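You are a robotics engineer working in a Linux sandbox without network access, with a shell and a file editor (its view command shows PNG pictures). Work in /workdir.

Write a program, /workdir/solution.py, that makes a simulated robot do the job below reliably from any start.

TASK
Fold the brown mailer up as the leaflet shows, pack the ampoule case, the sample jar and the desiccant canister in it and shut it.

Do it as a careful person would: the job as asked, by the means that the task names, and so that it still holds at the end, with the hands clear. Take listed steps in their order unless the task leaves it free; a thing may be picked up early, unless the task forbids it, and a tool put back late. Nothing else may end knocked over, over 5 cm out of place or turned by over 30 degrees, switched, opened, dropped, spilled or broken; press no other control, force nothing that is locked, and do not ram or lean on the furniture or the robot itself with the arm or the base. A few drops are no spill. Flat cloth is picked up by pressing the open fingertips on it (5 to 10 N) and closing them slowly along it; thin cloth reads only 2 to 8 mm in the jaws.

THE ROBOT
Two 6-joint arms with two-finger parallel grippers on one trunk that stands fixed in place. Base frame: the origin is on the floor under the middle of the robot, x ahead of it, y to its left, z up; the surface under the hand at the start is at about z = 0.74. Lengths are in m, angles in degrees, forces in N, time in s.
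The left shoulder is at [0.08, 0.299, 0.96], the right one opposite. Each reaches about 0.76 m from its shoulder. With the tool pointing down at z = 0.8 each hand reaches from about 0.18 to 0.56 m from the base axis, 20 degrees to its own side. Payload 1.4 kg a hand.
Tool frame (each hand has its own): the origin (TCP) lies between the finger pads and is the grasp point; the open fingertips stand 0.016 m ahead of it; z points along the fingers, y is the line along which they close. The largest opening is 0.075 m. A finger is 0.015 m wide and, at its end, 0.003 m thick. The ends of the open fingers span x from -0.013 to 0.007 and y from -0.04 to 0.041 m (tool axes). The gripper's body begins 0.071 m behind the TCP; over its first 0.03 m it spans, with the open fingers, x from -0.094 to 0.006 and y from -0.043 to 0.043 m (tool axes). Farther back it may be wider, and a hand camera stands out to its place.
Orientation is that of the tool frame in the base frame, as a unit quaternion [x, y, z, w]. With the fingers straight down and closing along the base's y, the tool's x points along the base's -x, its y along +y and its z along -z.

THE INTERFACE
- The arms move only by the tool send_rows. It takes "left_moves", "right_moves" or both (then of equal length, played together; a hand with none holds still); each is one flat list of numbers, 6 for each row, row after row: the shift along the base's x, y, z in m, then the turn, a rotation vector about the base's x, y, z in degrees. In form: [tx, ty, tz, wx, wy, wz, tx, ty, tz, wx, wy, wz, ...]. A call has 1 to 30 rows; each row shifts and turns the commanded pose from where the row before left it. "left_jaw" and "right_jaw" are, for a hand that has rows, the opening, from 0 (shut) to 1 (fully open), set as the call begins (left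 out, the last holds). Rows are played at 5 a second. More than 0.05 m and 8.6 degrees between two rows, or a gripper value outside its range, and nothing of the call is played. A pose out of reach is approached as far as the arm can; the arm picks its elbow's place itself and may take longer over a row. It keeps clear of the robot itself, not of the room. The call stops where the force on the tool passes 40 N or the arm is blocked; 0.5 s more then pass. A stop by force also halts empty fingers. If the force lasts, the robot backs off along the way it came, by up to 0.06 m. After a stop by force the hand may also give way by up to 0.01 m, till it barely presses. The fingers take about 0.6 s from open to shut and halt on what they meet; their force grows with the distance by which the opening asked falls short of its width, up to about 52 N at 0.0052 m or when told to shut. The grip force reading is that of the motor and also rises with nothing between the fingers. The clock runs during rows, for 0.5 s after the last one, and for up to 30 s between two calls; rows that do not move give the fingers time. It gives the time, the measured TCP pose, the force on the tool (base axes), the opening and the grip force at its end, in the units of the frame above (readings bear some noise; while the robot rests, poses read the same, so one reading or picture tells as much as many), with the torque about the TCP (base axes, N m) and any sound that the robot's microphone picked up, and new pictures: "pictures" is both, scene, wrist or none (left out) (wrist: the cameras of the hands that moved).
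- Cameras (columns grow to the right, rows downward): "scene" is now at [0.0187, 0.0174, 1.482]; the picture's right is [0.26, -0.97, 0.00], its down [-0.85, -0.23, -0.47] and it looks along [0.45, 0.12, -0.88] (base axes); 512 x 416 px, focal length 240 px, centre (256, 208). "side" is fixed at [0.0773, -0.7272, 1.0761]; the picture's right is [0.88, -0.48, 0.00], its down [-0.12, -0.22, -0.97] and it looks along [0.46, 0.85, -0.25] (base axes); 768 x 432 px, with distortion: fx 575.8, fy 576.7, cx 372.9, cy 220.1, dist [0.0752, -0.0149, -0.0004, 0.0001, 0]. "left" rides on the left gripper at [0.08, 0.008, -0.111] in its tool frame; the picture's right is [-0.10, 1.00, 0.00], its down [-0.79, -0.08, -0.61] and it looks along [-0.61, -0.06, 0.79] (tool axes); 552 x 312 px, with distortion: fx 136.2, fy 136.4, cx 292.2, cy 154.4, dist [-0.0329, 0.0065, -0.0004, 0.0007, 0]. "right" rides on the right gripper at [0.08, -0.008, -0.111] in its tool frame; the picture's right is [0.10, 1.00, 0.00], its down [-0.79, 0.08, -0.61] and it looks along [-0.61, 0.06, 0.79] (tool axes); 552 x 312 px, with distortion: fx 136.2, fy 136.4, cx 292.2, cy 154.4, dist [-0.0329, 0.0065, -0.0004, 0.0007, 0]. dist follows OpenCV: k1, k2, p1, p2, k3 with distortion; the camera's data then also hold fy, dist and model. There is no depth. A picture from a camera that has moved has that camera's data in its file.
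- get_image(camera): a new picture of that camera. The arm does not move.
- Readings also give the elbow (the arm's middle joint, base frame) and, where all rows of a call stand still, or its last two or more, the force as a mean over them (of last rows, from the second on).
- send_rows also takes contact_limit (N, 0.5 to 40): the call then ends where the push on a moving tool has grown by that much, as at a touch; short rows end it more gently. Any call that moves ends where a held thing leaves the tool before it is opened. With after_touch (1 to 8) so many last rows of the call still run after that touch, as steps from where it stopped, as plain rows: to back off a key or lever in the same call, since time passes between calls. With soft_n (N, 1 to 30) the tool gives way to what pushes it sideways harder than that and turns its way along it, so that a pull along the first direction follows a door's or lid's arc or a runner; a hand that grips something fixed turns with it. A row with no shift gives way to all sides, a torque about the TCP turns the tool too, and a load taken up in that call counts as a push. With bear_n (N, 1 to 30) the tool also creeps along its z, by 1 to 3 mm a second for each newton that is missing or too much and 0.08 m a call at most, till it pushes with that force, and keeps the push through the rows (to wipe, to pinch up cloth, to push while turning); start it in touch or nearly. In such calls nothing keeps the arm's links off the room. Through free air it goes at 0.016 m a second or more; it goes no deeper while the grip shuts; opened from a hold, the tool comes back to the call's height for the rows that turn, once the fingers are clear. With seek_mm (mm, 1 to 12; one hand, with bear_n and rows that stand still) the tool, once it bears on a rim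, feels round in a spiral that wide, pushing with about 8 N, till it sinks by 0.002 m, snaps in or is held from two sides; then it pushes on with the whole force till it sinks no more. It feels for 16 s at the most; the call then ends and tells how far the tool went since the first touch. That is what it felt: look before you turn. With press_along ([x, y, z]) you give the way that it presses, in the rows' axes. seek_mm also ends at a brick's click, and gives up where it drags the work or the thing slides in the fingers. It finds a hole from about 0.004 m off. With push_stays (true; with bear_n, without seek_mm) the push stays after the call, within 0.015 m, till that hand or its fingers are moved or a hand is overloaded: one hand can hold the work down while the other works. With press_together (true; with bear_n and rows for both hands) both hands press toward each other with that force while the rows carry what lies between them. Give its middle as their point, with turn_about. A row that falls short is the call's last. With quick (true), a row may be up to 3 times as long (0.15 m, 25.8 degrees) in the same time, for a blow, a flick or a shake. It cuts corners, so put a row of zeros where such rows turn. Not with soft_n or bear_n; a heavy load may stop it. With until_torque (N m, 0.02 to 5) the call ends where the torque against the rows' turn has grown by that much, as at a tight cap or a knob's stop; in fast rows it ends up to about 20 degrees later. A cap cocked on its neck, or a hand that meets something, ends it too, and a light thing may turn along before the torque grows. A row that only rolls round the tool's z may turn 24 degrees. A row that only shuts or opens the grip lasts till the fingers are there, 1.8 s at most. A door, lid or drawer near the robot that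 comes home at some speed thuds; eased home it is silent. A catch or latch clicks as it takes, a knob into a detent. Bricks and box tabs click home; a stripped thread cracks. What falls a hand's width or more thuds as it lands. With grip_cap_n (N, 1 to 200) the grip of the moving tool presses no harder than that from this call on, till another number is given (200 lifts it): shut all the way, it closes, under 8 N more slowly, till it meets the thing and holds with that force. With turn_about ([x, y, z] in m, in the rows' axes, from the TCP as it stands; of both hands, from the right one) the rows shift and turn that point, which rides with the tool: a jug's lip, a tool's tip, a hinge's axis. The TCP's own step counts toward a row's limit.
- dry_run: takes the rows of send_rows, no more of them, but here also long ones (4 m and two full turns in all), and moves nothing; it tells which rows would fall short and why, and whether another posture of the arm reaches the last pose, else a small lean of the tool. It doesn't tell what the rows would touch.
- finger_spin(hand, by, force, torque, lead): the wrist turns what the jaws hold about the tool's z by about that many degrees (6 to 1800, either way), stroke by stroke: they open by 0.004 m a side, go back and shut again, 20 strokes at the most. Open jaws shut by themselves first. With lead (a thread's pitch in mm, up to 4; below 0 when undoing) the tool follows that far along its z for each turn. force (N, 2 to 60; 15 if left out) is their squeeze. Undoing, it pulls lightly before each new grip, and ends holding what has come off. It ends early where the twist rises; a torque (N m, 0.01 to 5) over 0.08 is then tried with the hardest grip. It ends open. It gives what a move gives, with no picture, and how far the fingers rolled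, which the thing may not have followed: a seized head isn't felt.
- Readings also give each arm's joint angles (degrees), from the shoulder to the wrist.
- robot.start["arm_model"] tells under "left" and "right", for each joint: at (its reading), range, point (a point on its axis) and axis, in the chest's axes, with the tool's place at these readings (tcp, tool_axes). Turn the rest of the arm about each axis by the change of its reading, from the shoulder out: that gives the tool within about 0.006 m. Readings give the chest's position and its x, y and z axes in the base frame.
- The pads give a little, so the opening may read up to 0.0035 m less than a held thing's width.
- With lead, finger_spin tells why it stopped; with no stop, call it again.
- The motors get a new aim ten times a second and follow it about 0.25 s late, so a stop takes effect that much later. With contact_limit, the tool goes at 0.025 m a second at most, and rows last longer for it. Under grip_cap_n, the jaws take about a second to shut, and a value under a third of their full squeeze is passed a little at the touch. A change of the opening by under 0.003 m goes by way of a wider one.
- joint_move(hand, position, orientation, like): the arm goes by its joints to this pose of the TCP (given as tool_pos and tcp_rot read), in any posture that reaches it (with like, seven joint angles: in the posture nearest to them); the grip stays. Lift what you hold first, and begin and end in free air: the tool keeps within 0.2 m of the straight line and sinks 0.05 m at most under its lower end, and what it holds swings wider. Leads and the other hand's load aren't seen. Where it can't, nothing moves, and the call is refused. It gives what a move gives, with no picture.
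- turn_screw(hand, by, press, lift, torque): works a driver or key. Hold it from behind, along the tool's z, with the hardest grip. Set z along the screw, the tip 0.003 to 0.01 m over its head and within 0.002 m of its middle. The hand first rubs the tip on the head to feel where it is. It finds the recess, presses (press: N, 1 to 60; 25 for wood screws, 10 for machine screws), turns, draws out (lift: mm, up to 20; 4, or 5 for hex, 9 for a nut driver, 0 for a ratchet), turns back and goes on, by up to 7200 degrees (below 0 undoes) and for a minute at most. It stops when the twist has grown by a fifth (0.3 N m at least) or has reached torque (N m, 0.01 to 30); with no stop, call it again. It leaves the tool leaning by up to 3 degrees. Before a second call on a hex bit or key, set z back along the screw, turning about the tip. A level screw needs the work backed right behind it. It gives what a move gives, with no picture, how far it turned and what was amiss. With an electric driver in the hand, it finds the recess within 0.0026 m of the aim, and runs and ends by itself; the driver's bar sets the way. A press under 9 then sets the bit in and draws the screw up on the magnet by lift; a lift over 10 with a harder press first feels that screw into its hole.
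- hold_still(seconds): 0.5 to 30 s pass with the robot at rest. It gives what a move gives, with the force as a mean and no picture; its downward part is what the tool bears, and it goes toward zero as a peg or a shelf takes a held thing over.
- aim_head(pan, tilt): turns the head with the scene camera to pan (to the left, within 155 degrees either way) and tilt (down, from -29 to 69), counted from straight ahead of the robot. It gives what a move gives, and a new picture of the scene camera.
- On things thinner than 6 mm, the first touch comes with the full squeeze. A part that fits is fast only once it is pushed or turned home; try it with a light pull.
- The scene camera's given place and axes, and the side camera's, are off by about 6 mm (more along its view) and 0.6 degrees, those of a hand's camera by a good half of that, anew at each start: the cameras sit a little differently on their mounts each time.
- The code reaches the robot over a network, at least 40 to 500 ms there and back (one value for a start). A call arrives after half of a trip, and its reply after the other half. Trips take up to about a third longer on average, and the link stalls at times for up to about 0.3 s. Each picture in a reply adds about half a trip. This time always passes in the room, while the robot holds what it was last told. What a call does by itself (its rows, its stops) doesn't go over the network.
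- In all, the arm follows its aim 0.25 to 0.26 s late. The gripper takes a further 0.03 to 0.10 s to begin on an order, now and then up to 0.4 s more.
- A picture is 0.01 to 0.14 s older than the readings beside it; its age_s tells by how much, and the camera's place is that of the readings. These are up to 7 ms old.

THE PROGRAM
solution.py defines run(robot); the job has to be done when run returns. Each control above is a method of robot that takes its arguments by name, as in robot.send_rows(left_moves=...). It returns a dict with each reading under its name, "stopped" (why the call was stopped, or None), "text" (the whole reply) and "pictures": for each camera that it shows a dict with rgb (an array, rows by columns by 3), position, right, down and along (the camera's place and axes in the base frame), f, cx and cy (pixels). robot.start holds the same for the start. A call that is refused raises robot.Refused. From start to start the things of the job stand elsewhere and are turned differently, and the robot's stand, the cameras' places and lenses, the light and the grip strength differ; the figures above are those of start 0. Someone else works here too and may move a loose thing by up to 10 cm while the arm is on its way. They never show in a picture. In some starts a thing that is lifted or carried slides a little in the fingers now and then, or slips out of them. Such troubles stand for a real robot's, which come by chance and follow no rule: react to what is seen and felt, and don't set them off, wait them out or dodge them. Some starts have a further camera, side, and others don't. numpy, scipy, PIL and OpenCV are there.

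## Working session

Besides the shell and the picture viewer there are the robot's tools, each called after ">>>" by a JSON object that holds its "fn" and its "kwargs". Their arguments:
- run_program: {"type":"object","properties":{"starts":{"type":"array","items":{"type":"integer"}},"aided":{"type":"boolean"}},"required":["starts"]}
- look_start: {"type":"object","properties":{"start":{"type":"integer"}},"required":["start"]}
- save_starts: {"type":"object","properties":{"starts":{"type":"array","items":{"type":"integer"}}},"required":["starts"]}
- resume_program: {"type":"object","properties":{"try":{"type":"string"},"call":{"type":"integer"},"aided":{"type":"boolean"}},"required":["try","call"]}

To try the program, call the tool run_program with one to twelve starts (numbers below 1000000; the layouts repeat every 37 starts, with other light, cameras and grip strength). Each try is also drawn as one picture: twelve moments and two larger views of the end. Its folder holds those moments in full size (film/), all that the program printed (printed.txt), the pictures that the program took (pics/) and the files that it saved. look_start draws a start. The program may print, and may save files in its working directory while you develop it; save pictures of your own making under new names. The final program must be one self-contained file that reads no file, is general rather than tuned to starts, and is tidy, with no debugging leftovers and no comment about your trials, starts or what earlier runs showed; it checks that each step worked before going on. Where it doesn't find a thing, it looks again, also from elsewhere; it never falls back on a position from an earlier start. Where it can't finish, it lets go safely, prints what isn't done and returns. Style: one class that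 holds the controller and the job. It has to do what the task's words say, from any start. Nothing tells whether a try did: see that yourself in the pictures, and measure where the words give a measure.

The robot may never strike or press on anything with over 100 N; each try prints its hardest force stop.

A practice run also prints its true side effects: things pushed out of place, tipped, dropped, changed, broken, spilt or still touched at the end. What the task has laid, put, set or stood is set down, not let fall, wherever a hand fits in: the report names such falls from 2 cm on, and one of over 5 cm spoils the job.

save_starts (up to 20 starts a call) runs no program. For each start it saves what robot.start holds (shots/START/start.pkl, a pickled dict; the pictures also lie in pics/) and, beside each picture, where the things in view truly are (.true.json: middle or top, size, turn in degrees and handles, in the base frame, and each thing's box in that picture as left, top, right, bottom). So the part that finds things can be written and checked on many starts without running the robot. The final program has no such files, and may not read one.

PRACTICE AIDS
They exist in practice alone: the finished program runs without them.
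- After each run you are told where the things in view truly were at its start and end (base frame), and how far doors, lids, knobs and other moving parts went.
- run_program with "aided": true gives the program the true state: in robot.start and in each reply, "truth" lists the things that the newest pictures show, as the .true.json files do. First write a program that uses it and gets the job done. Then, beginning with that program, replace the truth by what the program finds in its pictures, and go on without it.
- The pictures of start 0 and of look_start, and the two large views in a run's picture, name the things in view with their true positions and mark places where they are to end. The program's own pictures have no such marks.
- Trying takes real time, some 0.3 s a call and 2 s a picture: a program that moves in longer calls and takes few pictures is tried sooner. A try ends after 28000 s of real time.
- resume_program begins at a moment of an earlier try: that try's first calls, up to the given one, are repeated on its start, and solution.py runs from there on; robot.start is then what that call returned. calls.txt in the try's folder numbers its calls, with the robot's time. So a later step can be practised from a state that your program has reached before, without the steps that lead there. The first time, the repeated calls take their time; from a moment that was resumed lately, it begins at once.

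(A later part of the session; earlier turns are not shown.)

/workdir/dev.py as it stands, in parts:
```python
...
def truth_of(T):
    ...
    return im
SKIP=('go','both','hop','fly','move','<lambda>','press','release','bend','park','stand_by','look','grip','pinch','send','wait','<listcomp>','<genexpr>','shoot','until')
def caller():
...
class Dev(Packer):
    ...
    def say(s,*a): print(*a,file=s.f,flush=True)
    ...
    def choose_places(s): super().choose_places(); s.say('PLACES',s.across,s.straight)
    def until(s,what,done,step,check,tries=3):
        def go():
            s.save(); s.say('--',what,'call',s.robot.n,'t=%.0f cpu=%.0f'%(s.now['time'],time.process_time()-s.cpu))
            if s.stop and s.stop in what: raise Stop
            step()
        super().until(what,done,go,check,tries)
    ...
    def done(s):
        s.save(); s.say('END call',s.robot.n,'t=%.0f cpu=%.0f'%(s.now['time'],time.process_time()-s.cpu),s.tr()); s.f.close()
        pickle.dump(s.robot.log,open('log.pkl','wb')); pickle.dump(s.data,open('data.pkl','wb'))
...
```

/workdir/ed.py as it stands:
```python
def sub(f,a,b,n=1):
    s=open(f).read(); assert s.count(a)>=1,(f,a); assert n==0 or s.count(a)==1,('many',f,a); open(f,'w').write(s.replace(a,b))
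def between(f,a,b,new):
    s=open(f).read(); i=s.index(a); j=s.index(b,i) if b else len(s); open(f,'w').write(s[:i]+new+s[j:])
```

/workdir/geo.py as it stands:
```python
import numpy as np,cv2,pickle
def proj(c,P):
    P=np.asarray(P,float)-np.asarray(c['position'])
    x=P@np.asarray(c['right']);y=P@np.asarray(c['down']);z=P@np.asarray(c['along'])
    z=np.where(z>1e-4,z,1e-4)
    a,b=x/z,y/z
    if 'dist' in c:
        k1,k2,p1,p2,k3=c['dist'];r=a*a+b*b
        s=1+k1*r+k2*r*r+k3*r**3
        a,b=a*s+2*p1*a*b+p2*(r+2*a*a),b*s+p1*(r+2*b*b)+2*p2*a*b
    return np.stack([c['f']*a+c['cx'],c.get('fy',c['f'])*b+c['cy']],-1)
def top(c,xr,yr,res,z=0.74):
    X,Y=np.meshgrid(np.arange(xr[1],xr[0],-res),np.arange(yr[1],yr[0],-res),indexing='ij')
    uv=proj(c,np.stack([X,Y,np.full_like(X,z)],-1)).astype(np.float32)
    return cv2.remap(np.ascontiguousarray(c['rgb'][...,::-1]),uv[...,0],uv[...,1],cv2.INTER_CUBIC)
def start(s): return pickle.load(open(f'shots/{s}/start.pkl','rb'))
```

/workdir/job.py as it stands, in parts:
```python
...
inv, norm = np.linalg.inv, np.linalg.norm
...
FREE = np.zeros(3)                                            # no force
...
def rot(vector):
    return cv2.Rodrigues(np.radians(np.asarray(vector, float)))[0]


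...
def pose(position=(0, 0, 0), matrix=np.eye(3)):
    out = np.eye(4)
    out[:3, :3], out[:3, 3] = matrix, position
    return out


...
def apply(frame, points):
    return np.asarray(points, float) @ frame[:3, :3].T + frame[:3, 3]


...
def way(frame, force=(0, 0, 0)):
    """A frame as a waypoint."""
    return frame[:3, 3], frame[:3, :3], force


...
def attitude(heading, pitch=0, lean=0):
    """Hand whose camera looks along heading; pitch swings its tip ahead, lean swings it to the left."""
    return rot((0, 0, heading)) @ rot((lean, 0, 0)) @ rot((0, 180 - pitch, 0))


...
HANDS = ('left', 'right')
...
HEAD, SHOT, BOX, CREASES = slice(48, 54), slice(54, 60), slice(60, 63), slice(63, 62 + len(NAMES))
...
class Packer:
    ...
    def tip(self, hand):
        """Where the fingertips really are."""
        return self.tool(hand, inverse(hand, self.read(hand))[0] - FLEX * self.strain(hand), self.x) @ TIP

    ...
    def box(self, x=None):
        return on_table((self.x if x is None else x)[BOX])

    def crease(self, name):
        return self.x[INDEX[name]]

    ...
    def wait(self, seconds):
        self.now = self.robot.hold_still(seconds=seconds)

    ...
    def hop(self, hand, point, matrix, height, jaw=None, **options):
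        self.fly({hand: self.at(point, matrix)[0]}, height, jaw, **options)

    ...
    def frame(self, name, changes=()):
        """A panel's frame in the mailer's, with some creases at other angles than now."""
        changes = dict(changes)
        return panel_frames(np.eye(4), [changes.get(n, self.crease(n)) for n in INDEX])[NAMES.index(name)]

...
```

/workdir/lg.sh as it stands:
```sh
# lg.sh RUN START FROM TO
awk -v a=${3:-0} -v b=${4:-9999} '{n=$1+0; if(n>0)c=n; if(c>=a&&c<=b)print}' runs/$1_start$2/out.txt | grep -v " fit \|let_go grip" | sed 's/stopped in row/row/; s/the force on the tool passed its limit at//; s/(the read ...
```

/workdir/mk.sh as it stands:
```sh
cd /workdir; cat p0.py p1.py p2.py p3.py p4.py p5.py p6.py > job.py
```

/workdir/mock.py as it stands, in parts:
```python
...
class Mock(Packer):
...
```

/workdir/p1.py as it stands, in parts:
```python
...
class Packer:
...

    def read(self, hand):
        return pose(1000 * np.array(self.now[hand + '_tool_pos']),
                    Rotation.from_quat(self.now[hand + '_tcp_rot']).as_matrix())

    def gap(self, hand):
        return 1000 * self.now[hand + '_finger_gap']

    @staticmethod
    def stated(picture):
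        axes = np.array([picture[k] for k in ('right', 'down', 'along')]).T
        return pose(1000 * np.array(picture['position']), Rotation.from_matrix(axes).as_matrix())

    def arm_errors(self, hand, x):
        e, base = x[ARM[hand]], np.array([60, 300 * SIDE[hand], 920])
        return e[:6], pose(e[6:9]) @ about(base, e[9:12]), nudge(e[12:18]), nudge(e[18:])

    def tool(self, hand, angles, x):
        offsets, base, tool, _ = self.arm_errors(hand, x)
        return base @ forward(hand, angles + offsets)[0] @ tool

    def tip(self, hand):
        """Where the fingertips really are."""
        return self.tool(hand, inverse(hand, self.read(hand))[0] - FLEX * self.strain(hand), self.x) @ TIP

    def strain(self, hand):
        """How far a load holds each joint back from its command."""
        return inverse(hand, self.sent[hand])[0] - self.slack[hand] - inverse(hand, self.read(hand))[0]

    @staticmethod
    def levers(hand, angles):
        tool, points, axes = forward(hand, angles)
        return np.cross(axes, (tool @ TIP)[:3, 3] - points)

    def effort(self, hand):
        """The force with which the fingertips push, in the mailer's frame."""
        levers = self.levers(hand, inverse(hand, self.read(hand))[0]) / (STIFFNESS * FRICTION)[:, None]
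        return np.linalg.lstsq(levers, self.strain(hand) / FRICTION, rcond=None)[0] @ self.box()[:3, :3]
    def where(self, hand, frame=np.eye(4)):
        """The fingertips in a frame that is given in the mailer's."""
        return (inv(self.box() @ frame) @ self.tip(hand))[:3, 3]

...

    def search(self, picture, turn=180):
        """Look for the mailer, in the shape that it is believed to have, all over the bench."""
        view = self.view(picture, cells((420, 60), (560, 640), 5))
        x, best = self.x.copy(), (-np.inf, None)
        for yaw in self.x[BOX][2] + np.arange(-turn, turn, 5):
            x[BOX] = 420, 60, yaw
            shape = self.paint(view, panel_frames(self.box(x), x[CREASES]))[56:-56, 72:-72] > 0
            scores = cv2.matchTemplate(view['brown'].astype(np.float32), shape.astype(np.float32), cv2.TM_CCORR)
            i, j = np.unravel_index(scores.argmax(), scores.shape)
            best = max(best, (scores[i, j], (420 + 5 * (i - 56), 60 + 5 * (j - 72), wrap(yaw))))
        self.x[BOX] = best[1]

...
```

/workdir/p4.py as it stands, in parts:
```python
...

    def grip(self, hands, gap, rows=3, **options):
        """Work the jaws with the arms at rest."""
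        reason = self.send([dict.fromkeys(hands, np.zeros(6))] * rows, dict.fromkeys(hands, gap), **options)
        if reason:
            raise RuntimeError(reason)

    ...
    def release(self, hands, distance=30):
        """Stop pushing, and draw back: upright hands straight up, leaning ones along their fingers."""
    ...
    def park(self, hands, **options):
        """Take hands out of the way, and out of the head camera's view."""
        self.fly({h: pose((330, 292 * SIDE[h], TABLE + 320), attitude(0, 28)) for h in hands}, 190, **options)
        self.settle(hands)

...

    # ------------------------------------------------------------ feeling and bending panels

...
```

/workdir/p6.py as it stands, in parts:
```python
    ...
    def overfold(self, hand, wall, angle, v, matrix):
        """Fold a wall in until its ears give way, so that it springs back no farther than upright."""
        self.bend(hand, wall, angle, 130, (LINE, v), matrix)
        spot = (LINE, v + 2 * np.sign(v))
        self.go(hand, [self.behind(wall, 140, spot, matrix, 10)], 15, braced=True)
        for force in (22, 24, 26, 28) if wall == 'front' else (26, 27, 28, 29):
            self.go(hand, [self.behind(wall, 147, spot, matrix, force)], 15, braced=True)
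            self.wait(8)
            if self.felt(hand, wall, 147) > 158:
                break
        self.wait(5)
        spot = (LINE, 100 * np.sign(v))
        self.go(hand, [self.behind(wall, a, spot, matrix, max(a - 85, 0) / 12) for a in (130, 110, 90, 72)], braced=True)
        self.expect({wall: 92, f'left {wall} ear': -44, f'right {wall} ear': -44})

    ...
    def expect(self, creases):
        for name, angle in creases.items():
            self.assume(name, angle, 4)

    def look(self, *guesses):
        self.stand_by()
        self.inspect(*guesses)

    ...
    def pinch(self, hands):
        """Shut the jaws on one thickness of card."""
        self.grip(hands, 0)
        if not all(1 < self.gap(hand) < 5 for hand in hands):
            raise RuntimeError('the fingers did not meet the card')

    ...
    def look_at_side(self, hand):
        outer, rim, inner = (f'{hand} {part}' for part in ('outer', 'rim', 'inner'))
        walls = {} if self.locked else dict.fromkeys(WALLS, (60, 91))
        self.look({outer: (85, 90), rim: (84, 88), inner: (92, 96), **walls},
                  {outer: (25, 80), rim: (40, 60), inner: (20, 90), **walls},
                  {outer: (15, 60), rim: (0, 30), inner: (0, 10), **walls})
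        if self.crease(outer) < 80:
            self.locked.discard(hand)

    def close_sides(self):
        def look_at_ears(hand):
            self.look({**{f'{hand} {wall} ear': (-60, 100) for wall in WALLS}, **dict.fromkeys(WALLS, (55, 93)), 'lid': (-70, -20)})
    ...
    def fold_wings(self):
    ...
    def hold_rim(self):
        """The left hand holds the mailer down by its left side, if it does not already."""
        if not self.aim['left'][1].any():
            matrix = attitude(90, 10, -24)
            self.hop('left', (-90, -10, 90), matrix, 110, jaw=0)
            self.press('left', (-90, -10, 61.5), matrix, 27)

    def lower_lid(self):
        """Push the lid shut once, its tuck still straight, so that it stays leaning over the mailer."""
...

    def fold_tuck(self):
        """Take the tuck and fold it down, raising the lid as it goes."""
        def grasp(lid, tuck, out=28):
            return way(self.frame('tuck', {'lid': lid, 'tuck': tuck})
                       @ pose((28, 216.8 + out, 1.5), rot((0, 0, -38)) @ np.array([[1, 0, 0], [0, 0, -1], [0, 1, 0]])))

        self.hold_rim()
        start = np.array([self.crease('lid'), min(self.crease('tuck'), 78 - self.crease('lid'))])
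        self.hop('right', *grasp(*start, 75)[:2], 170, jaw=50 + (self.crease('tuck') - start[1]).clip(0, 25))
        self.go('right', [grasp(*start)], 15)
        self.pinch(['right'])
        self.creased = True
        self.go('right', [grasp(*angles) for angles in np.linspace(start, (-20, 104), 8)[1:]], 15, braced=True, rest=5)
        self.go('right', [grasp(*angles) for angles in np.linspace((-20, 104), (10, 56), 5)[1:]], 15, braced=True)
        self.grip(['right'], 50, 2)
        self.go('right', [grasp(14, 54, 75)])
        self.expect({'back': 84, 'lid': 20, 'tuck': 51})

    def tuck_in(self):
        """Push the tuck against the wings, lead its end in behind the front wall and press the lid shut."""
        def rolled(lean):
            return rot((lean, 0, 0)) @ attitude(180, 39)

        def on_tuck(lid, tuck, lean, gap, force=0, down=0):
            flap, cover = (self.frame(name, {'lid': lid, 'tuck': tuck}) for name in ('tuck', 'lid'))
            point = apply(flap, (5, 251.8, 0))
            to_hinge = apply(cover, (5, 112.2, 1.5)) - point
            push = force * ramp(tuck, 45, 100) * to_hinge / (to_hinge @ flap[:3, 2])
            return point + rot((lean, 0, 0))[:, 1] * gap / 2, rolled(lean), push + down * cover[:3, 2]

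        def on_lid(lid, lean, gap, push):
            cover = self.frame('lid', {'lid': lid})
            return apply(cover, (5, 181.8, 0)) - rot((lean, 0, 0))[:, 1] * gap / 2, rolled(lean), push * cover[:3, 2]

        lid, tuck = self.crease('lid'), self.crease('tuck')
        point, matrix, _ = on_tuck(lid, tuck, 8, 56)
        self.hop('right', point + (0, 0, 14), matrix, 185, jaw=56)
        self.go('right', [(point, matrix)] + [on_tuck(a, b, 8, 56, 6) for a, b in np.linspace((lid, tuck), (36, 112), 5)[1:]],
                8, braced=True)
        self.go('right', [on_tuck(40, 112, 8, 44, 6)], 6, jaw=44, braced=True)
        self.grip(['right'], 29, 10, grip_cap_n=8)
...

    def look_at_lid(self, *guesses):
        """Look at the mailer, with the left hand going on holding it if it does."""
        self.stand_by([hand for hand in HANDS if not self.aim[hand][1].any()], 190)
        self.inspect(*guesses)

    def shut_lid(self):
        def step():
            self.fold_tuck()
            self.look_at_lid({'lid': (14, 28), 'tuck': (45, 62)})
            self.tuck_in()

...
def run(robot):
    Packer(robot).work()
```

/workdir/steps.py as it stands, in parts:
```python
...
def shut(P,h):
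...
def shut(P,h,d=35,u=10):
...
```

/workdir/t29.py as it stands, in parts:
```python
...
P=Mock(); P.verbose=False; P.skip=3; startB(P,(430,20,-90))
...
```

```bash
cd /workdir; W=150 sh lg.sh 066 0 343 400 | head -70; cat t29.py
```

```text
343 tuck_in/release R 9,-34,137 e-1,-2,0 F1,0,-1 g34 lid=58 tuck=42
344 check/release L -93,-17,83 e-2,-7,-11 F0,1,2 Lbe=90 tuck=43 M=444,47,-92/0
345 check/stand_by L -176,-12,177 e-6,-5,-13 F1,-4,9 R 175,8,191 e0,0,1 F0,1,-2 g34 
347 settle l 0,0,0 r 0,0,0 
350 SEE 451,49,-93 err 7,2,-1 lid=55 tuck=1(43) s:333/373/375 l:119/162/356 r:144/217/308 3.2s 
-- shutting the lid call 350 t=859 cpu=108
352 hold_rim/press L -89,-13,60 e1,-3,-4 F-1,-1,-27 
353 fold_tuck/fly R 31,-93,161 e3,-2,-3 F-1,1,-1 g50 Linn=97
354 fold_tuck R 29,-56,132 e1,-3,-5 F0,0,0 g50 lid=55 tuck=59
355 fold_tuck/pinch grip 0.0 lid=43 tuck=65
!! Setback with shutting the lid: the fingers did not meet the card
356 let_go L -89,-10,66 e0,3,6 F1,1,-3 R 30,-56,130 e0,-1,-2 F1,-1,1 lid=45 M=446,46,-92/0 cas=438,3,12,-5/0 jar=460,81,15,-44/0 can=417,54,11,83/0
359 let_go/release L -89,-15,104 e0,-2,-1 F0,0,0 R 55,-81,155 e-2,3,2 F3,-4,2 lid=46 tuck=56 M=446,45,-91/0 cas=439,2,12,-4/0 jar=461,81,15,-43/0 can=
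360 SEE 452,48,-92 err 6,3,-1 lid=39 tuck=66(56) s:380/420/422 l:188/221/345 r:180/237/319 3.2s 
-- shutting the lid call 360 t=885 cpu=112
362 hold_rim/press L -88,-13,61 e2,-3,-3 F-1,-1,-27 
364 tuck_in R 15,4,114 e5,5,-3 F0,3,-2 g56 Lbe=91 Lfe=91 Linn=94 Lrim=85 lid=68
365 tuck_in R 20,19,110 e10,26,-4 F0,0,0 g44 lid=63
366 tuck_in grip 0.2 lid=58 can=418,53,11,84/0
!! Setback with shutting the lid: the fingers slipped off the tuck
367 let_go L -86,-12,66 e0,2,5 F1,0,-3 R 21,17,109 e0,0,0 F0,0,0 jar=461,80,15,-43/0
371 SEE 452,47,-92 err 6,2,-1 lid=50 tuck=65(56) s:352/395/396 l:206/243/333 r:182/236/315 3.2s 
-- shutting the lid call 371 t=914 cpu=116
373 hold_rim/press L -90,-13,59 e0,-3,-4 F0,-1,-28 Lbe=91
375 tuck_in R 12,-9,103 e2,0,3 F0,5,-3 g56 Lfe=91 lid=75
376 tuck_in R 15,-7,108 e5,0,-7 F0,5,-2 g44 lid=71 M=450,45,-89/0 cas=445,1,12,-1/0 jar=463,81,15,-40/0 can=421,52,11,86/0
377 tuck_in grip 0.7 lid=58 M=450,45,-88/0 can=421,51,11,86/0
!! Setback with shutting the lid: the fingers slipped off the tuck
378 let_go L -88,-12,65 e0,2,5 F1,0,-2 R 19,16,114 e0,0,0 F0,0,0 g1 Lbe=90 M=450,44,-88/0 jar=463,80,15,-40/0
381 let_go/release L -87,-13,104 e1,1,-1 F0,0,-1 R 19,15,155 e1,-1,-4 F0,0,0 g1 M=451,44,-88/0 cas=445,0,12,-1/0
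382 SEE 457,47,-89 err 6,3,-1 lid=50 tuck=64 s:345/379/381 l:115/153/332 r:175/207/289 2.4s 
-- shutting the lid call 382 t=943 cpu=119
384 hold_rim/press L -89,-14,60 e1,-4,-4 F-1,-1,-28 Lbe=91
386 tuck_in R 11,-9,101 e1,-1,0 F0,6,-3 g56 Lfe=91 lid=76 cas=446,0,12,-1/0 can=421,50,11,86/0
387 tuck_in R 15,-9,104 e5,-2,-11 F0,5,-2 g44 lid=73 M=454,44,-86/0 cas=450,1,12,1/0 jar=465,81,15,-38/0 can=424,50,11,88/0
388 tuck_in grip 0.1 Lbe=90 Lfe=90 lid=64 M=467,46,-78/0 cas=465,2,12,7/0 jar=472,83,15,-32/0 can=433,48,11,94/0
!! Setback with shutting the lid: the fingers slipped off the tuck
389 let_go L -85,-11,66 e-1,3,6 F1,1,-3 R 18,8,106 e-2,-2,-2 F0,0,1 lid=65
392 let_go/release L -85,-14,108 e-1,0,3 F1,1,-3 R 18,10,149 e-1,0,-5 F0,1,0 lid=58
393 SEARCH 475,50,-77
393 SEE 473,48,-78 err 6,2,0 lid=51 tuck=63(56) s:349/371/372 l:124/153/315 r:236/272/342 5.1s 
!! Gave up: could not manage shutting the lid. Not done: shutting the lid.
394 let_go L -171,10,191 e0,-1,2 F0,1,-1 R 165,-56,189 e0,0,0 F0,0,0 
397 let_go/release R 162,-40,237 e-2,17,4 F0,0,-2 
END call 398 t=984 cpu=125 
from mock import *
import inspect,textwrap
def variant(name,*subs):
    src=textwrap.dedent(inspect.getsource(getattr(Packer,name)))
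    for a,b in subs: assert a in src,a; src=src.replace(a,b)
    d={}; exec(src,vars(job),d); return d[name]
P=Mock(); P.verbose=False; P.skip=3; startB(P,(430,20,-90))
Bs=[(415,55,-90),(446,-40,-94),(475,-35,-86),(470,55,-90),(455,110,-90),(430,20,-96),(440,20,-84)]
def run(f,state):
    out=[]
    for B in Bs:
        P.x[BOX]=B; P.expect({'front':90,'back':90,'lid':-46,'tuck':0,**{f'{h} {p}':a for h in HANDS for p,a in(('outer',90),('rim',82),('inner',98),('front ear',90),('back ear',90),('wing',99))},**state})
        P.aim['left']=(P.aim['left'][0],FREE); P.stand_by(); P.hold_rim(); P.worst={}; f(P); w={k:v[0] for k,v in P.worst.items()}
        out.append('%d/%d/%d'%(w['rreach'],w['rlim'],min(w['cmd'],w['rplate'])))
    return ' '.join(out)
if __name__=='__main__':
  for pitch in (10,20,28):
    for v in (238,226): print('lower',pitch,v,run(variant('lower_lid',('attitude(90, 10,',f'attitude(90, {pitch},'),('(58, 238)',f'(58, {v})')),{}))
  for pitch in (32,40,48): print('tuck',pitch,run(variant('tuck_in',('attitude(180, 32)',f'attitude(180, {pitch})')),{'back':84,'lid':20,'tuck':51}))
  for st in ({'lid':50},{'lid':56,'tuck':50,'back':85}): print('fold',run(variant('fold_tuck'),st))
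```

```bash
cd /workdir; cat mock.py; cat ed.py
```

```text
import sys,pickle,numpy as np,kin,job
from job import *
from geo import start
np.set_printoptions(precision=1,suppress=True,linewidth=200)
def short(n): w=n.split(); return n if len(w)==1 else w[0][0].upper()+(''.join(a[0] for a in w[1:]) if len(w)>2 else w[1][:3])
def clear(S,frames):
    o={}
    for k,(n,v) in enumerate(PANELS.items()):
        Q=apply(inv(frames[k]),S[:,:3]); P=np.array(v[3],float); E=np.roll(P,-1,0)-P
        d=Q[:,None,:2]-P; t=np.clip((d*E).sum(2)/(E*E).sum(1),0,1); e=norm(d-t[...,None]*E,axis=2).min(1)
        e[panel_at(Q)==k]=0
        o[short(n)]=(np.hypot(e,Q[:,2]-1.5)-1.5-S[:,3]).min()
    return o
def body(h,tip,gap):
    M=tip@inv(TIP); M[:3,3]/=1e3; return kin.body(h,M,gap/1e3)
def caller():
    f=sys._getframe(2)
    while f.f_code.co_name in('go','both','hop','fly','move','<lambda>','press','release','bend','park','stand_by','look','grip','pinch') : f=f.f_back
    return '%s:%d'%(f.f_code.co_name,f.f_lineno)
class Rob:
    Refused=KeyError
    def __init__(s,st): s.start=st
    def __getattr__(s,n): return lambda **k:s.start
class Mock(Packer):
    t=0; check=False; verbose=True; skip=1
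    def __init__(s,st=36):
        super().__init__(Rob(start(st))); s.worst={}; s.pts=[]; s.cm=dict(s.sent)
    def move(s,paths,step=35,jaws=(),rest=0,braced=False,**o):
        s.jaw.update(jaws); w={}; where=caller(); flying=sys._getframe(1).f_code.co_name=='fly'
        R={h:s.route(h,p,step) for h,p in paths.items()}; n=max(map(len,R.values())); s.t+=0.2*(n+rest)+0.8
        def lo(k,v): w[k]=min(w.get(k,1e9),v)
        for i in list(range(0,n-1,s.skip))+[n-1]:
            for h in R: s.aim[h]=R[h][min(i,len(R[h])-1)]
            B={h:body(h,s.aim[h][0],s.jaw[h]) for h in HANDS}; lo('arms',kin.dist(B['left'][0],B['right'][0])*1e3)
            for h in R:
                s.cm[h]=s.command(h,*s.aim[h])
                if braced: b=OTHER[h]; s.cm[b]=s.command(b,s.aim[b][0],s.aim[b][1]-s.aim[h][1]*(.5,.5,0))
            C={h:body(h,s.cm[h]@TIP,s.jaw[h])[0] for h in HANDS}; lo('cmd',kin.dist(C['left'],C['right'])*1e3)
            for h in R:
                S,q,m=B[h]; qc=s.angles[h]; lo(h[0]+'reach',min(m*1e3,inverse(h,forward(h,qc)[0])[1])); lo(h[0]+'lim',np.minimum(qc-LOWEST,HIGHEST-qc).min()); lo(h[0]+'plate',min(kin.plate(S),kin.plate(C[h]))*1e3)
                S=S*1e3; far=norm(S[:,:3]-s.aim[h][0][:3,3],axis=1)>75; lo(h[0]+'table',(S[far,2]-S[far,3]-740).min()); s.pts.append(S[:-7])
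                if s.check and (flying or s.check=="all"):
                    for k,v in clear(S,panel_frames(s.box(),s.x[CREASES])).items():
                        if v<6: lo(h[0]+':'+k,v)
        for k,v in w.items(): s.worst[k]=min(s.worst.get(k,(1e9,)),(v,where))
        t=' '.join('%s=%.0f'%kv for kv in w.items() if kv[1]<(30 if kv[0]=='arms' else 6 if 'lim' in kv[0] else 12))
        if t and s.verbose: print(where,t)
    def grip(s,hands,gap,rows=3,**o): s.jaw.update(dict.fromkeys(hands,gap)); s.t+=.2*rows+.8; s.clicks+=2*(o.get('grip_cap_n')==11)
    def pinch(s,hands): s.grip(hands,0)
    def gap(s,h): return 9 if s.jaw[h]==0 else 36
    def wait(s,t): s.t+=t
    def inspect(s,*a,**k): s.t+=3
    def felt(s,h,n,a): return a+12*(a==147)
    def lock_side(s,h): super().lock_side(h); s.locked.add(h)
    def effort(s,h): return s.aim[h][1]@s.box()[:3,:3]
    def tip(s,h): return s.aim[h][0] if h in s.aim else Packer.tip(s,h)
def phaseA(P,A): P.x[BOX]=A; P.park(HANDS); P.stand_by(); P.raise_walls()
def startB(P,B):
    P.x[BOX]=B; P.expect({'front':94,'back':91,'lid':-46,**{f'{h} {w} ear':-44 for h in HANDS for w in('front','back')}}); P.park(HANDS); P.stand_by(); P.worst={}
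def phaseB(P,B): P.straight=np.array(B,float); P.close_sides(); P.fold_wings(); P.shut_lid()
if __name__=='__main__':
    P=Mock(); P.check=True; B=(405,70,-90)
    phaseA(P,(410,98,180)); print(P.t); P.straight=np.array(B,float); P.straighten(); print(P.t); phaseB(P,B); print(P.t)
def sub(f,a,b,n=1):
    s=open(f).read(); assert s.count(a)>=1,(f,a); assert n==0 or s.count(a)==1,('many',f,a); open(f,'w').write(s.replace(a,b))
def between(f,a,b,new):
    s=open(f).read(); i=s.index(a); j=s.index(b,i) if b else len(s); open(f,'w').write(s[:i]+new+s[j:])
```

```bash
cd /workdir; cat > exp.py <<'E'
from dev import *
class Exp(Dev):
    only=None
class Back(Dev):
    only=[3]
class LidX:
    def ot(s,lid,tuck,lean,gap,tl=0,tt=0,r=38,pitch=32):
        ang={'lid':lid,'tuck':tuck}
        point=apply(s.frame('tuck',ang),(8,216.8+r,0))
        lev=np.cross((1,0,0),point-apply(s.frame('lid',ang),[(8,112.2,1.5),(8,216.8,1.5)]))
        roll=rot((lean,0,0))
        return point+roll[:,1]*gap/2,roll@attitude(180,pitch),np.linalg.pinv(lev)@(tl,tt)
    def true_lt(s):
        A=truth_of(s.robot.truth)[1]; return A.get('lid',s.crease('lid')),A.get('tuck',s.crease('tuck'))
    def report(s,gap):
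        l,t=s.true_lt(); tip=inv(s.box())@s.tip('right'); sg=np.sign(tip[1,1]+tip[2,1]); p=tip[:3,3]-sg*tip[:3,1]*gap/2
        q=apply(inv(s.frame('tuck',{'lid':l,'tuck':t})),p); s.say('      lid %.0f tuck %.0f r %.0f n %.0f'%(l,t,q[1]-216.8,q[2]))
    def trial(s,name,l0,l1,top=100,L=None,r=38):
        s.say('TRIAL',name); lid,tuck=s.true_lt(); L=L or max(lid+6,44); G=56
        path=[((lid+L)/2,tuck,l0,100,30),(L,tuck+3,l0,180,90)]
        for t in np.linspace(tuck+3,top,4)[1:]: path.append((L+3,t,np.interp(t,(tuck,112),(l0,l1)),180,np.interp(t,(tuck,tuck+50),(100,200))))
        p,m,_=s.ot(lid,tuck,l0,G,r=r); n=s.frame('tuck',{'lid':lid,'tuck':tuck})[:3,2]
        s.hop('right',p-18*n,m,150,jaw=G); s.go('right',[(p,m)],8); s.report(G)
        for a,b,le,tl,tt in path: s.go('right',[s.ot(a,b,le,G,tl,tt,r)],8,braced=True); s.report(G)
        return path,(p-25*n,m)
    def back(s,path,out):
        s.go('right',[s.ot(a,b,le,56,tl/4,tt/3) for a,b,le,tl,tt in path[::-1][1:]]+[out],12,braced=True); s.report(56)
    def trials(s):
        s.back(*s.trial('55',55,20)); s.back(*s.trial('8',8,8)); s.back(*s.trial('35',35,15))
        lid,tuck=s.true_lt()
        on=lambda a,f:(apply(s.frame('lid',{'lid':a}),(8,190,-4)),attitude(180,32),f*s.frame('lid',{'lid':a})[:3,2])
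        s.hop('right',on(lid-15,0)[0],on(0,0)[1],170,jaw=0); s.go('right',[on(a,2.5) for a in np.linspace(lid,90,5)],15,rest=20); s.go('right',[on(a,0) for a in (70,50,35)],15); s.go('right',[(on(35,0)[0]+(0,0,40),on(0,0)[1])])
        s.back(*s.trial('55 hard',55,20)); s.back(*s.trial('70 hard',70,30)); s.back(*s.trial('55 hard r44',55,20,r=44))
class Lid(LidX,Dev):
    def work(s):
        s.pinched=s.creased=False; s.look(); s.straight=s.x[BOX].copy(); s.fold_wings()
        s.lower_lid(); s.look_at_lid({'lid':(-70,70)}); s.fold_tuck(); s.look_at_lid({'lid': (8, 28), 'tuck': (45, 66)}); s.trials()
RESUME=[('runs/066_start32/st58.pkl',Back),('runs/066_start0/st289.pkl',Lid)]
E
python - <<'E'
from ed import *
sub('p6.py',"15, braced=True, rest=5)\n        self.go('right', [grasp(*angles) for angles in np.linspace((-20, 104), (10, 56), 5)[1:]]","15, braced=True)\n        self.wait(12)\n        self.go('right', [grasp(*angles) for angles in np.linspace((-20, 104), (14, 60), 5)[1:]]")
sub('p6.py',"grasp(14, 54, 75)","grasp(16, 60, 75)")
E
sh mk.sh; cat > t31.py <<'E'
from t29 import *
import exp
for k in ('ot','trial','back','trials'): setattr(Mock,k,getattr(exp.LidX,k))
Mock.true_lt=lambda s:(s.crease('lid'),s.crease('tuck')); Mock.report=lambda s,g:0; Mock.say=lambda s,*a:0
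for l0,l1 in((8,8),(35,15),(55,20),(70,30)):
  for st in ({'lid':16,'tuck':58,'back':85},{'lid':52,'tuck':58,'back':85}):
    print(l0,st,run(lambda P:P.trial('',l0,l1),st))
E
python t31.py
```

```text
8 {'lid': 16, 'tuck': 58, 'back': 85} 44/20/104 65/19/105 20/10/109 -2/6/103 -11/14/100 57/20/101 24/10/109
8 {'lid': 52, 'tuck': 58, 'back': 85} 89/29/98 94/28/105 88/27/102 61/24/99 37/20/94 94/29/99 82/27/105
35 {'lid': 16, 'tuck': 58, 'back': 85} 71/23/102 79/22/105 71/21/111 26/6/102 21/12/100 77/23/101 65/21/109
35 {'lid': 52, 'tuck': 58, 'back': 85} 89/29/103 94/28/103 88/27/107 61/24/101 37/20/101 94/29/99 82/27/107
55 {'lid': 16, 'tuck': 58, 'back': 85} 73/23/103 80/22/105 73/21/111 46/18/102 23/13/102 78/23/101 67/21/110
55 {'lid': 52, 'tuck': 58, 'back': 85} 89/29/89 94/28/104 88/27/110 61/24/102 37/20/103 94/29/100 82/27/109
70 {'lid': 16, 'tuck': 58, 'back': 85} 76/24/82 93/24/94 87/26/103 50/20/104 27/15/97 93/28/86 71/23/96
70 {'lid': 52, 'tuck': 58, 'back': 85} 89/29/53 94/19/64 88/18/74 61/24/76 37/20/70 94/29/57 82/21/68
```

>>> {"fn": "resume_program", "kwargs": {"try": "066_start0", "call": 289, "aided": true}}

```text
start 0: the program ran to its end; ended at 947 s after 106 calls; force stops 0; side effects: sample box left roll is still touched; ampoule case was let fall 4 cm into its place; picture: runs/072_start0/film.png
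truly, at the start (base frame, m): brown mailer middle [0.449, 0.107, 0.742], turned -72.0 degrees; ampoule case middle [0.337, -0.204, 0.749], turned 98.0 degrees; brown mailer inside top [0.453, 0.108, 0.743], turned -72.0 degrees; sample jar middle [0.33, 0.352, 0.752], turned -32.0 degrees; desiccant canister middle [0.508, 0.336, 0.748], turned 88.0 degrees; brown mailer right front ear middle [0.407, -0.026, 0.741], turned to -0.0 degrees (shut 90.0, open 0.0); brown mailer front wall middle [0.371, 0.082, 0.741], turned to 0.0 degrees (shut 90.0, open 0.0); brown mailer left inner wall middle [0.391, 0.285, 0.742], turned to 0.0 degrees (shut 90.0, open 0.0); brown mailer left wall top middle [0.401, 0.254, 0.742], turned to -0.0 degrees (shut 90.0, open 0.0); brown mailer left front ear middle [0.336, 0.19, 0.741], turned to -0.0 degrees (shut 90.0, open 0.0); brown mailer right outer wall middle [0.487, -0.009, 0.742], turned to 0.0 degrees (shut 90.0, open 0.0); brown mailer left outer wall middle [0.411, 0.224, 0.742], turned to -0.0 degrees (shut 90.0, open 0.0); brown mailer right wall top middle [0.497, -0.04, 0.742], turned to 0.0 degrees (shut 90.0, open 0.0); brown mailer right inner wall middle [0.507, -0.07, 0.742], turned to 0.0 degrees (shut 90.0, open 0.0); brown mailer left back ear middle [0.492, 0.241, 0.742], turned to 0.0 degrees (shut 90.0, open 0.0); brown mailer right back ear middle [0.562, 0.025, 0.742], turned to 0.0 degrees (shut 90.0, open 0.0)
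truly, at the end (base frame, m): brown mailer middle [0.439, 0.107, 0.741], turned -92.0 degrees; ampoule case middle [0.428, -0.01, 0.749], turned -3.0 degrees; brown mailer inside top [0.443, 0.107, 0.743], turned -92.0 degrees; sample jar middle [0.443, 0.09, 0.755], turned -46.0 degrees; desiccant canister middle [0.4, 0.059, 0.751], turned 78.0 degrees; brown mailer left wall top middle [0.442, 0.197, 0.8], turned to 81.2 degrees (shut 90.0, open 0.0); brown mailer left lid wing middle [0.441, 0.186, 0.821], turned to 98.4 degrees (shut 90.0, open 0.0); brown mailer left outer wall middle [0.442, 0.2, 0.771], turned to 90.4 degrees (shut 90.0, open 0.0); brown mailer left inner wall middle [0.441, 0.193, 0.772], turned to 98.0 degrees (shut 90.0, open 0.0); brown mailer left back ear middle [0.471, 0.196, 0.769], turned to 91.0 degrees (shut 90.0, open 0.0); brown mailer tuck flap middle [0.391, 0.109, 0.864], turned to 58.5 degrees (shut 90.0, open 0.0); brown mailer lid middle [0.454, 0.107, 0.835], turned to 45.5 degrees (shut 90.0, open 0.0); brown mailer front wall middle [0.385, 0.109, 0.77], turned to 90.4 degrees (shut 90.0, open 0.0); brown mailer back wall middle [0.492, 0.106, 0.771], turned to 91.2 degrees (shut 90.0, open 0.0); brown mailer right lid wing middle [0.436, 0.029, 0.821], turned to 98.2 degrees (shut 90.0, open 0.0); brown mailer right wall top middle [0.436, 0.017, 0.8], turned to 85.8 degrees (shut 90.0, open 0.0)
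truly, parts that move: brown mailer right front ear turns from 90 (shut) to 0 (open) degrees: -0 at the start, -0 to -0 on the way, -0 at the end; brown mailer front wall turns from 90 (shut) to 0 (open) degrees: 0 at the start, 0 to 90.4 on the way, 90.4 at the end; brown mailer left inner wall turns from 90 (shut) to 0 (open) degrees: 0 at the start, 0 to 98.5 on the way, 98 at the end; brown mailer left wall top turns from 90 (shut) to 0 (open) degrees: -0 at the start, -0 to 81.2 on the way, 81.2 at the end; brown mailer left front ear turns from 90 (shut) to 0 (open) degrees: -0 at the start, -0 to -0 on the way, -0 at the end; brown mailer right outer wall turns from 90 (shut) to 0 (open) degrees: 0 at the start, 0 to 89.5 on the way, 89.5 at the end; brown mailer left outer wall turns from 90 (shut) to 0 (open) degrees: -0 at the start, -0 to 90.5 on the way, 90.4 at the end; brown mailer right wall top turns from 90 (shut) to 0 (open) degrees: 0 at the start, 0 to 85.8 on the way, 85.8 at the end
```

```bash
cd /workdir; W=130 sh lg.sh 072 0 316 500 | sed 's/ jar=[^ ]*//; s/ can=[^ ]*//; s/ cas=[^ ]*//; s/ lid=[^ ]*//; s/ tuck=[^ ]*//' | awk '/^      lid/{printf "  |%s", $0; next}{printf "\n%s", $0}' | sed 's/|  */| /'
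```

```text
316 SEE 447,107,-91 err 5,3,0 s:312/338/388 l:142/154/389 r:142/186/381 1.1s 
318 pinch_wings L -72,91,112 e4,1,0 F2,-1,-2 g46 R 71,85,118 e-5,-5,6 F-2,0,0 g46 Lwin=119 Rwin=129 M=434,101,-92/0
319 pinch_wings L -60,89,112 e7,-2,-1 F2,0,0 g36 R 62,88,117 e-5,-3,5 F-2,0,0 g36 Lwin=140 Rwin=137 M=437,107,-93/0
320 pinch_wings L -59,92,109 e1,0,-3 F3,0,-1 g22 R 60,89,117 e-1,-3,5 F-4,1,-1 g24 Lwin=159 Rwin=151 M=438,109,-93/0
321 pinch_wings grip 15.3 10.9 Lwin=172 Rwin=172 M=437,111,-93/0
322 pinch_wings L -74,88,107 e0,-2,-6 F0,0,1 g44 R 77,87,111 e3,-3,-2 F-2,1,-1 g43 Lwin=123 Rwin=114 M=437,109,-93/1
323 pinch_wings L -137,88,114 e-1,2,-2 F0,1,1 g44 R 137,83,112 e1,-3,-4 F-1,1,0 g43 Lwin=99 Rwin=99 M=438,110,-93/0
324 SEE 443,111,-93 err 5,1,0 Lwin=97(99) Rwin=104(99) s:340/375/407 l:185/194/387 r:143/162/350 2.4s 
326 hold_rim/press L -92,-10,57 e-2,0,-6 F0,-1,-28 
327 lower_lid/fly R 104,166,122 e1,-1,2 F-1,1,0 M=438,109,-93/0
328 lower_lid R 59,167,122 e1,0,3 F-1,1,0 Rwin=98
330 lower_lid R 63,-71,66 e5,-1,-4 F0,-1,-2 back=90 Lwin=98
331 lower_lid R 108,1,186 e0,-1,2 F-1,1,-1
333 SEE 440,112,-93 err 2,3,0 s:343/372/381 l:91/142/271 r:164/207/303 1.4s 
335 fold_tuck R 31,-51,141 e3,-2,-2 F-2,2,-1 g50 
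336 fold_tuck/pinch grip 2.2
337 fold_tuck R 28,61,164 e0,-2,3 F-1,2,0 g2 back=83 Lbe=91
339 fold_tuck R 28,2,168 e0,-2,-2 F1,0,0 g2
340 fold_tuck grip 49.8
341 fold_tuck R 28,-46,180 e0,-1,0 F-1,2,0 g50 
343 SEE 443,111,-93 err 5,2,0 s:375/403/409 l:156/190/325 r:235/253/387 2.0s 
TRIAL 55
345 trial R 11,29,204 e3,0,1 F-1,1,0 g56  | lid 16 tuck 56 r 38 n -1
346 trial R 10,-1,184 e2,-1,-3 F0,0,-1 g56  | lid 30 tuck 61 r 39 n 0
347 trial R 12,-25,154 e4,-2,-10 F0,1,-2 g56  | lid 47 tuck 65 r 37 n 0
348 trial R 15,-22,136 e7,-1,-10 F1,1,-1 g56  | lid 52 tuck 74 r 35 n 1
349 trial R 15,-18,124 e7,-4,-11 F0,2,-2 g56  | lid 54 tuck 85 r 35 n 2
350 trial R 15,-12,112 e7,-6,-13 F0,3,-2 g56 back=84  | lid 56 tuck 96 r 35 n 1
351 back R 6,39,226 e-2,0,0 F-1,1,0 g56 back=83  | lid 18 tuck 58 r 34 n -29
TRIAL 8
352 trial/fly R 21,29,188 e13,-13,-10 F-1,1,0 g56 
353 trial R 9,35,183 e1,-1,2 F0,0,0 g56   | lid 18 tuck 58 r 39 n -1
354 trial R 4,5,166 e-4,-5,0 F3,-1,2 g56  | lid 45 tuck 66 r 14 n -23
355 trial R 17,-15,130 e9,-5,-14 F-1,1,0 g56  | lid 49 tuck 68 r 38 n -0
356 trial R 19,-13,118 e11,0,-12 F-1,1,-2 g56 back=84  | lid 52 tuck 80 r 35 n 1
357 trial R 19,-13,108 e11,-4,-15 F-1,3,-2 g56  | lid 55 tuck 88 r 36 n 2
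358 trial R 17,-8,107 e9,-5,-9 F-1,4,-3 g56 M=438,108,-93/0  | lid 55 tuck 96 r 33 n 1
359 back R 26,26,178 e18,-19,-27 F-1,1,2 g56 back=83  | lid 18 tuck 58 r 46 n 5
TRIAL 35
360 trial/fly R 8,36,224 e0,0,14 F0,0,-1 g56
361 trial R 15,25,195 e7,-5,2 F-2,1,-1 g56 M=438,108,-92/0  | lid 18 tuck 58 r 43 n -1
362 trial R 9,2,174 e1,-2,-4 F0,-1,0 g56  | lid 32 tuck 62 r 39 n 0
363 trial R 10,-16,151 e2,0,-4 F0,1,-2 g56 back=84  | lid 45 tuck 65 r 38 n 0
364 trial R 12,-17,132 e4,-1,-8 F0,1,-2 g56  | lid 50 tuck 74 r 36 n 2
365 trial R 12,-14,120 e4,-3,-10 F1,2,-1 g56  | lid 52 tuck 87 r 37 n 2
366 trial R 13,-11,110 e5,-6,-12 F0,3,-2 g56  | lid 54 tuck 96 r 37 n 1
367 back R 8,37,217 e0,-1,1 F-1,1,-1 g56  | lid 18 tuck 58 r 40 n -25
368 trials/fly R 38,37,126 e30,-35,-11 F-1,1,0 
369 trials R 16,-16,76 e8,-1,1 F-1,0,-3 back=91
370 trials R 18,23,122 e10,-8,-8 F-1,1,0
371 trials R 27,11,148 e19,-19,-23 F-1,1,2 
TRIAL 55 hard
372 trial/fly R 15,-26,179 e7,-3,-8 F0,0,0 g56
373 trial R 16,-28,159 e8,-3,-10 F-1,1,0 g56   | lid 46 tuck 49 r 41 n 9
374 trial R 12,-32,153 e4,-3,-11 F-1,1,0 g56   | lid 46 tuck 49 r 45 n 15
375 trial R 15,-34,143 e7,-1,-13 F-1,1,-1 g56  | lid 51 tuck 51 r 41 n 13
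376 trial R 17,-33,120 e9,-3,-15 F1,1,0 g56  | lid 58 tuck 63 r 41 n 9
377 trial R 17,-30,106 e9,-8,-17 F1,3,-1 g56  | lid 63 tuck 73 r 41 n 5
378 trial R 17,-26,94 e9,-14,-18 F-1,6,-2 g56  | lid 73 tuck 72 r 27 n 2
379 back R 8,-24,193 e0,-2,-1 F-1,2,-1 g56  | lid 46 tuck 58 r 34 n -31
TRIAL 70 hard
380 trial/fly R 9,-35,182 e1,-1,0 F-1,1,0 g56
381 trial R 11,-32,165 e3,0,0 F0,0,0 g56   | lid 46 tuck 58 r 38 n -0
382 trial R 13,-36,152 e5,-1,-7 F-1,0,0 g56   | lid 46 tuck 58 r 44 n 11
383 trial R 13,-41,140 e5,-2,-12 F-1,2,-1 g56  | lid 54 tuck 58 r 40 n 9
384 trial R 15,-37,121 e7,-3,-14 F-1,3,-2 g56  | lid 62 tuck 63 r 36 n 8
385 trial R 15,-35,107 e7,-10,-19 F-1,5,-3 g56 M=439,108,-92/0  | lid 67 tuck 69 r 36 n 6
386 trial R 15,-32,93 e7,-16,-24 F-1,6,-1 g56  | lid 72 tuck 75 r 36 n 3
387 back R 9,-35,188 e1,-1,-1 F0,0,1 g56  | lid 46 tuck 58 r 39 n -24
TRIAL 55 hard r44
389 trial R 10,-32,160 e2,-1,-1 F0,1,0 g56   | lid 46 tuck 58 r 46 n 1
390 trial R 9,-38,149 e1,-4,-6 F0,1,0 g56   | lid 46 tuck 58 r 53 n 11
391 trial R 13,-42,137 e5,-4,-10 F-1,2,-2 g56  | lid 50 tuck 59 r 52 n 12
392 trial R 16,-38,115 e8,-4,-14 F0,2,-1 g56  | lid 57 tuck 70 r 50 n 9
393 trial R 15,-33,103 e7,-8,-15 F0,3,-1 g56 M=439,107,-92/0  | lid 59 tuck 81 r 51 n 5
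394 trial R 16,-26,91 e8,-11,-16 F-1,5,-2 g56  | lid 64 tuck 90 r 46 n 0
395 back R 9,-34,185 e1,0,-1 F-1,1,0 g56  | lid 46 tuck 58 r 44 n -24
END call 395 t=947 cpu=23 
```

```bash
cd /workdir
python - <<'E'
from ed import *
between('p6.py',"    def fold_tuck(self):","    def look_at_lid(",'''    def fold_tuck(self):
        """Take the tuck and fold it down, raising the lid as it goes."""
        def grasp(lid, tuck, out=28):
            return way(self.frame('tuck', {'lid': lid, 'tuck': tuck})
                       @ pose((28, 216.8 + out, 1.5), rot((0, 0, -38)) @ np.array([[1, 0, 0], [0, 0, -1], [0, 1, 0]])))

        self.hold_rim()
        start = np.array([self.crease('lid'), min(self.crease('tuck'), 78 - self.crease('lid'))])
        self.hop('right', *grasp(*start, 75)[:2], 170, jaw=50 + (self.crease('tuck') - start[1]).clip(0, 25))
        self.go('right', [grasp(*start)], 15)
        self.pinch(['right'])
        self.creased = True
        self.go('right', [grasp(*angles) for angles in np.linspace(start, (-20, 104), 8)[1:]], 15, braced=True)
        self.wait(12)
        self.go('right', [grasp(*angles) for angles in np.linspace((-20, 104), (14, 60), 5)[1:]], 15, braced=True)
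        self.pinch(['right'])
        self.grip(['right'], 50, 2)
        self.go('right', [grasp(16, 60, 75)])
        self.expect({'back': 83, 'lid': 16, 'tuck': 58})

    def tuck_in(self):
        """Push the tuck against the wings, lead its end in behind the front wall and press the lid shut."""
        def on_tuck(lid, tuck, lean, gap, torques=(0, 0), off=0):
            flap, cover = (self.frame(name, {'lid': lid, 'tuck': tuck}) for name in ('tuck', 'lid'))
            point, roll = apply(flap, (8, 254.8, -off)), rot((lean, 0, 0))
            levers = np.cross((1, 0, 0), point - apply(cover, [(8, 112.2, 1.5), (8, 216.8, 1.5)]))
            return point + roll[:, 1] * gap / 2, roll @ attitude(180, 32), np.linalg.pinv(levers) @ torques

        def on_lid(lid, lean, gap, push):
            cover, roll = self.frame('lid', {'lid': lid}), rot((lean, 0, 0))
            return apply(cover, (8, 181.8, 0)) - roll[:, 1] * gap / 2, roll @ attitude(180, 32), push * cover[:3, 2]

        def check_grip():
            if not 27 < self.gap('right') < 54:
                raise RuntimeError('the fingers do not hold the tuck against the wings')

        self.hop('right', *on_tuck(16, 58, 42, 58, off=18)[:2], 190, jaw=58)
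        self.go('right', [on_tuck(16, 58, 42, 58), on_tuck(32, 60, 42, 58, (50, 30))], 8)
        folding = ((47, 63, 40, 90), (50, 80, 33, 150), (51, 98, 24, 190), (51, 112, 14, 220))
        offset = self.follow('right', [on_tuck(lid, tuck, lean, 58, (100, torque)) for lid, tuck, lean, torque in folding])
        self.follow('right', [on_tuck(52, 113, 13, 46, (100, 220))], offset, jaw=46)
        self.grip(['right'], 0, 7, grip_cap_n=8)
        check_grip()
        gap = self.gap('right')
        self.follow('right', [on_tuck(lid, 115, lid - 40, gap, (120, 120)) for lid in (60, 68, 75)], offset)
        check_grip()
        gap += 6
        self.go('right', [on_lid(73, 28, gap, 3)], 8, jaw=gap, grip_cap_n=200, braced=True)
        self.go('right', [on_lid(76, 16, gap, 3.5), on_lid(81, 6, gap, 4)], 8, braced=True)
        self.go('right', [on_lid(87, -3, gap, 5), on_lid(87, -3, gap, 9)], 6, braced=True)
        self.wait(12)
        self.release(['right'], 70)
        self.release(['left'])
        self.expect({'back': 86, 'lid': 95, 'tuck': 82})

''')
sub('p6.py',"""            self.look_at_lid({'lid': (14, 28), 'tuck': (45, 62)})
""","")
sub('p6.py',"""            self.locked.discard(hand)
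""","""            self.locked.discard(hand)
        elif hand in self.locked:
            self.expect({rim: 85, inner: 95})
""")
sub('p1.py',"def search(self, picture, turn=180):","def search(self, picture):")
sub('p1.py',"        x, best = self.x.copy(), (-np.inf, None)\n","        x, best, turn = self.x.copy(), (-np.inf, None), 60 if self.locked else 180\n")
between('p4.py',"    def until(","    # ------------------------------------------------------------ feeling",'''    @staticmethod
    def attempt(what, *steps):
        """Whether these steps go through without a setback."""
        try:
            for step in steps:
                step()
        except RuntimeError as setback:
            print(f'Setback with {what}: {setback}')
            return False
        return True

    def until(self, what, done, step, check, tries=3):
        """Repeat a step until a check shows that it has worked."""
        for _ in range(tries):
            if done():
                return
            if not any(self.attempt(what, first, check) for first in (step, self.let_go, lambda: self.park(HANDS))):
                raise RuntimeError(f'lost track of {what}')
        if not done():
            raise RuntimeError(f'could not manage {what}')

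''')
sub('p4.py',"    def grip(self, hands,",'''    def follow(self, hand, waypoints, offset=FREE, **options):
        """Push from waypoint to waypoint, each shifted by what the fingertips lacked before; gives the last shift."""
        for point, matrix, force in waypoints:
            self.go(hand, [(point + offset, matrix, force)], 8, braced=True, **options)
            lack = point - self.where(hand)
            if norm(lack) > 22:
                raise RuntimeError(f'the {hand} hand has strayed from its way')
            offset = np.clip(offset + 0.6 * lack, -15, 15)
        return offset

    def grip(self, hands,''')
E
sh mk.sh; cat > exp.py <<'E'
from dev import *
class Exp(Dev):
    only=None
class Back(Dev):
    only=[3]
class Lid(Dev):
    def work(s):
        s.pinched=s.creased=False; s.look(); s.straight=s.x[BOX].copy(); s.fold_wings(); s.shut_lid()
RESUME=[('runs/066_start32/st58.pkl',Back),('runs/066_start0/st289.pkl',Lid)]
E
sed -i "s/^SKIP=('go',/SKIP=('go','follow','attempt',/" dev.py; sed -i "s/in('go','both'/in('go','follow','both'/" mock.py
cat > t31.py <<'E'
from t29 import *
print(run(lambda P:P.tuck_in(),{'lid':16,'tuck':58,'back':83}))
print(run(lambda P:P.fold_tuck(),{'lid':51,'back':90}))
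E
sed -i "s/def gap(s,h): return 9 if s.jaw\[h\]==0 else 36/def gap(s,h): return 40 if sys._getframe(1).f_code.co_name in('tuck_in','check_grip') else 9 if s.jaw[h]==0 else 36/" mock.py; python t31.py
```

```text
77/25/75 62/14/73 56/13/73 31/9/76 9/2/78 62/15/74 50/13/74
82/9/77 89/3/88 79/9/95 53/16/96 32/16/94 87/7/79 73/8/90
```

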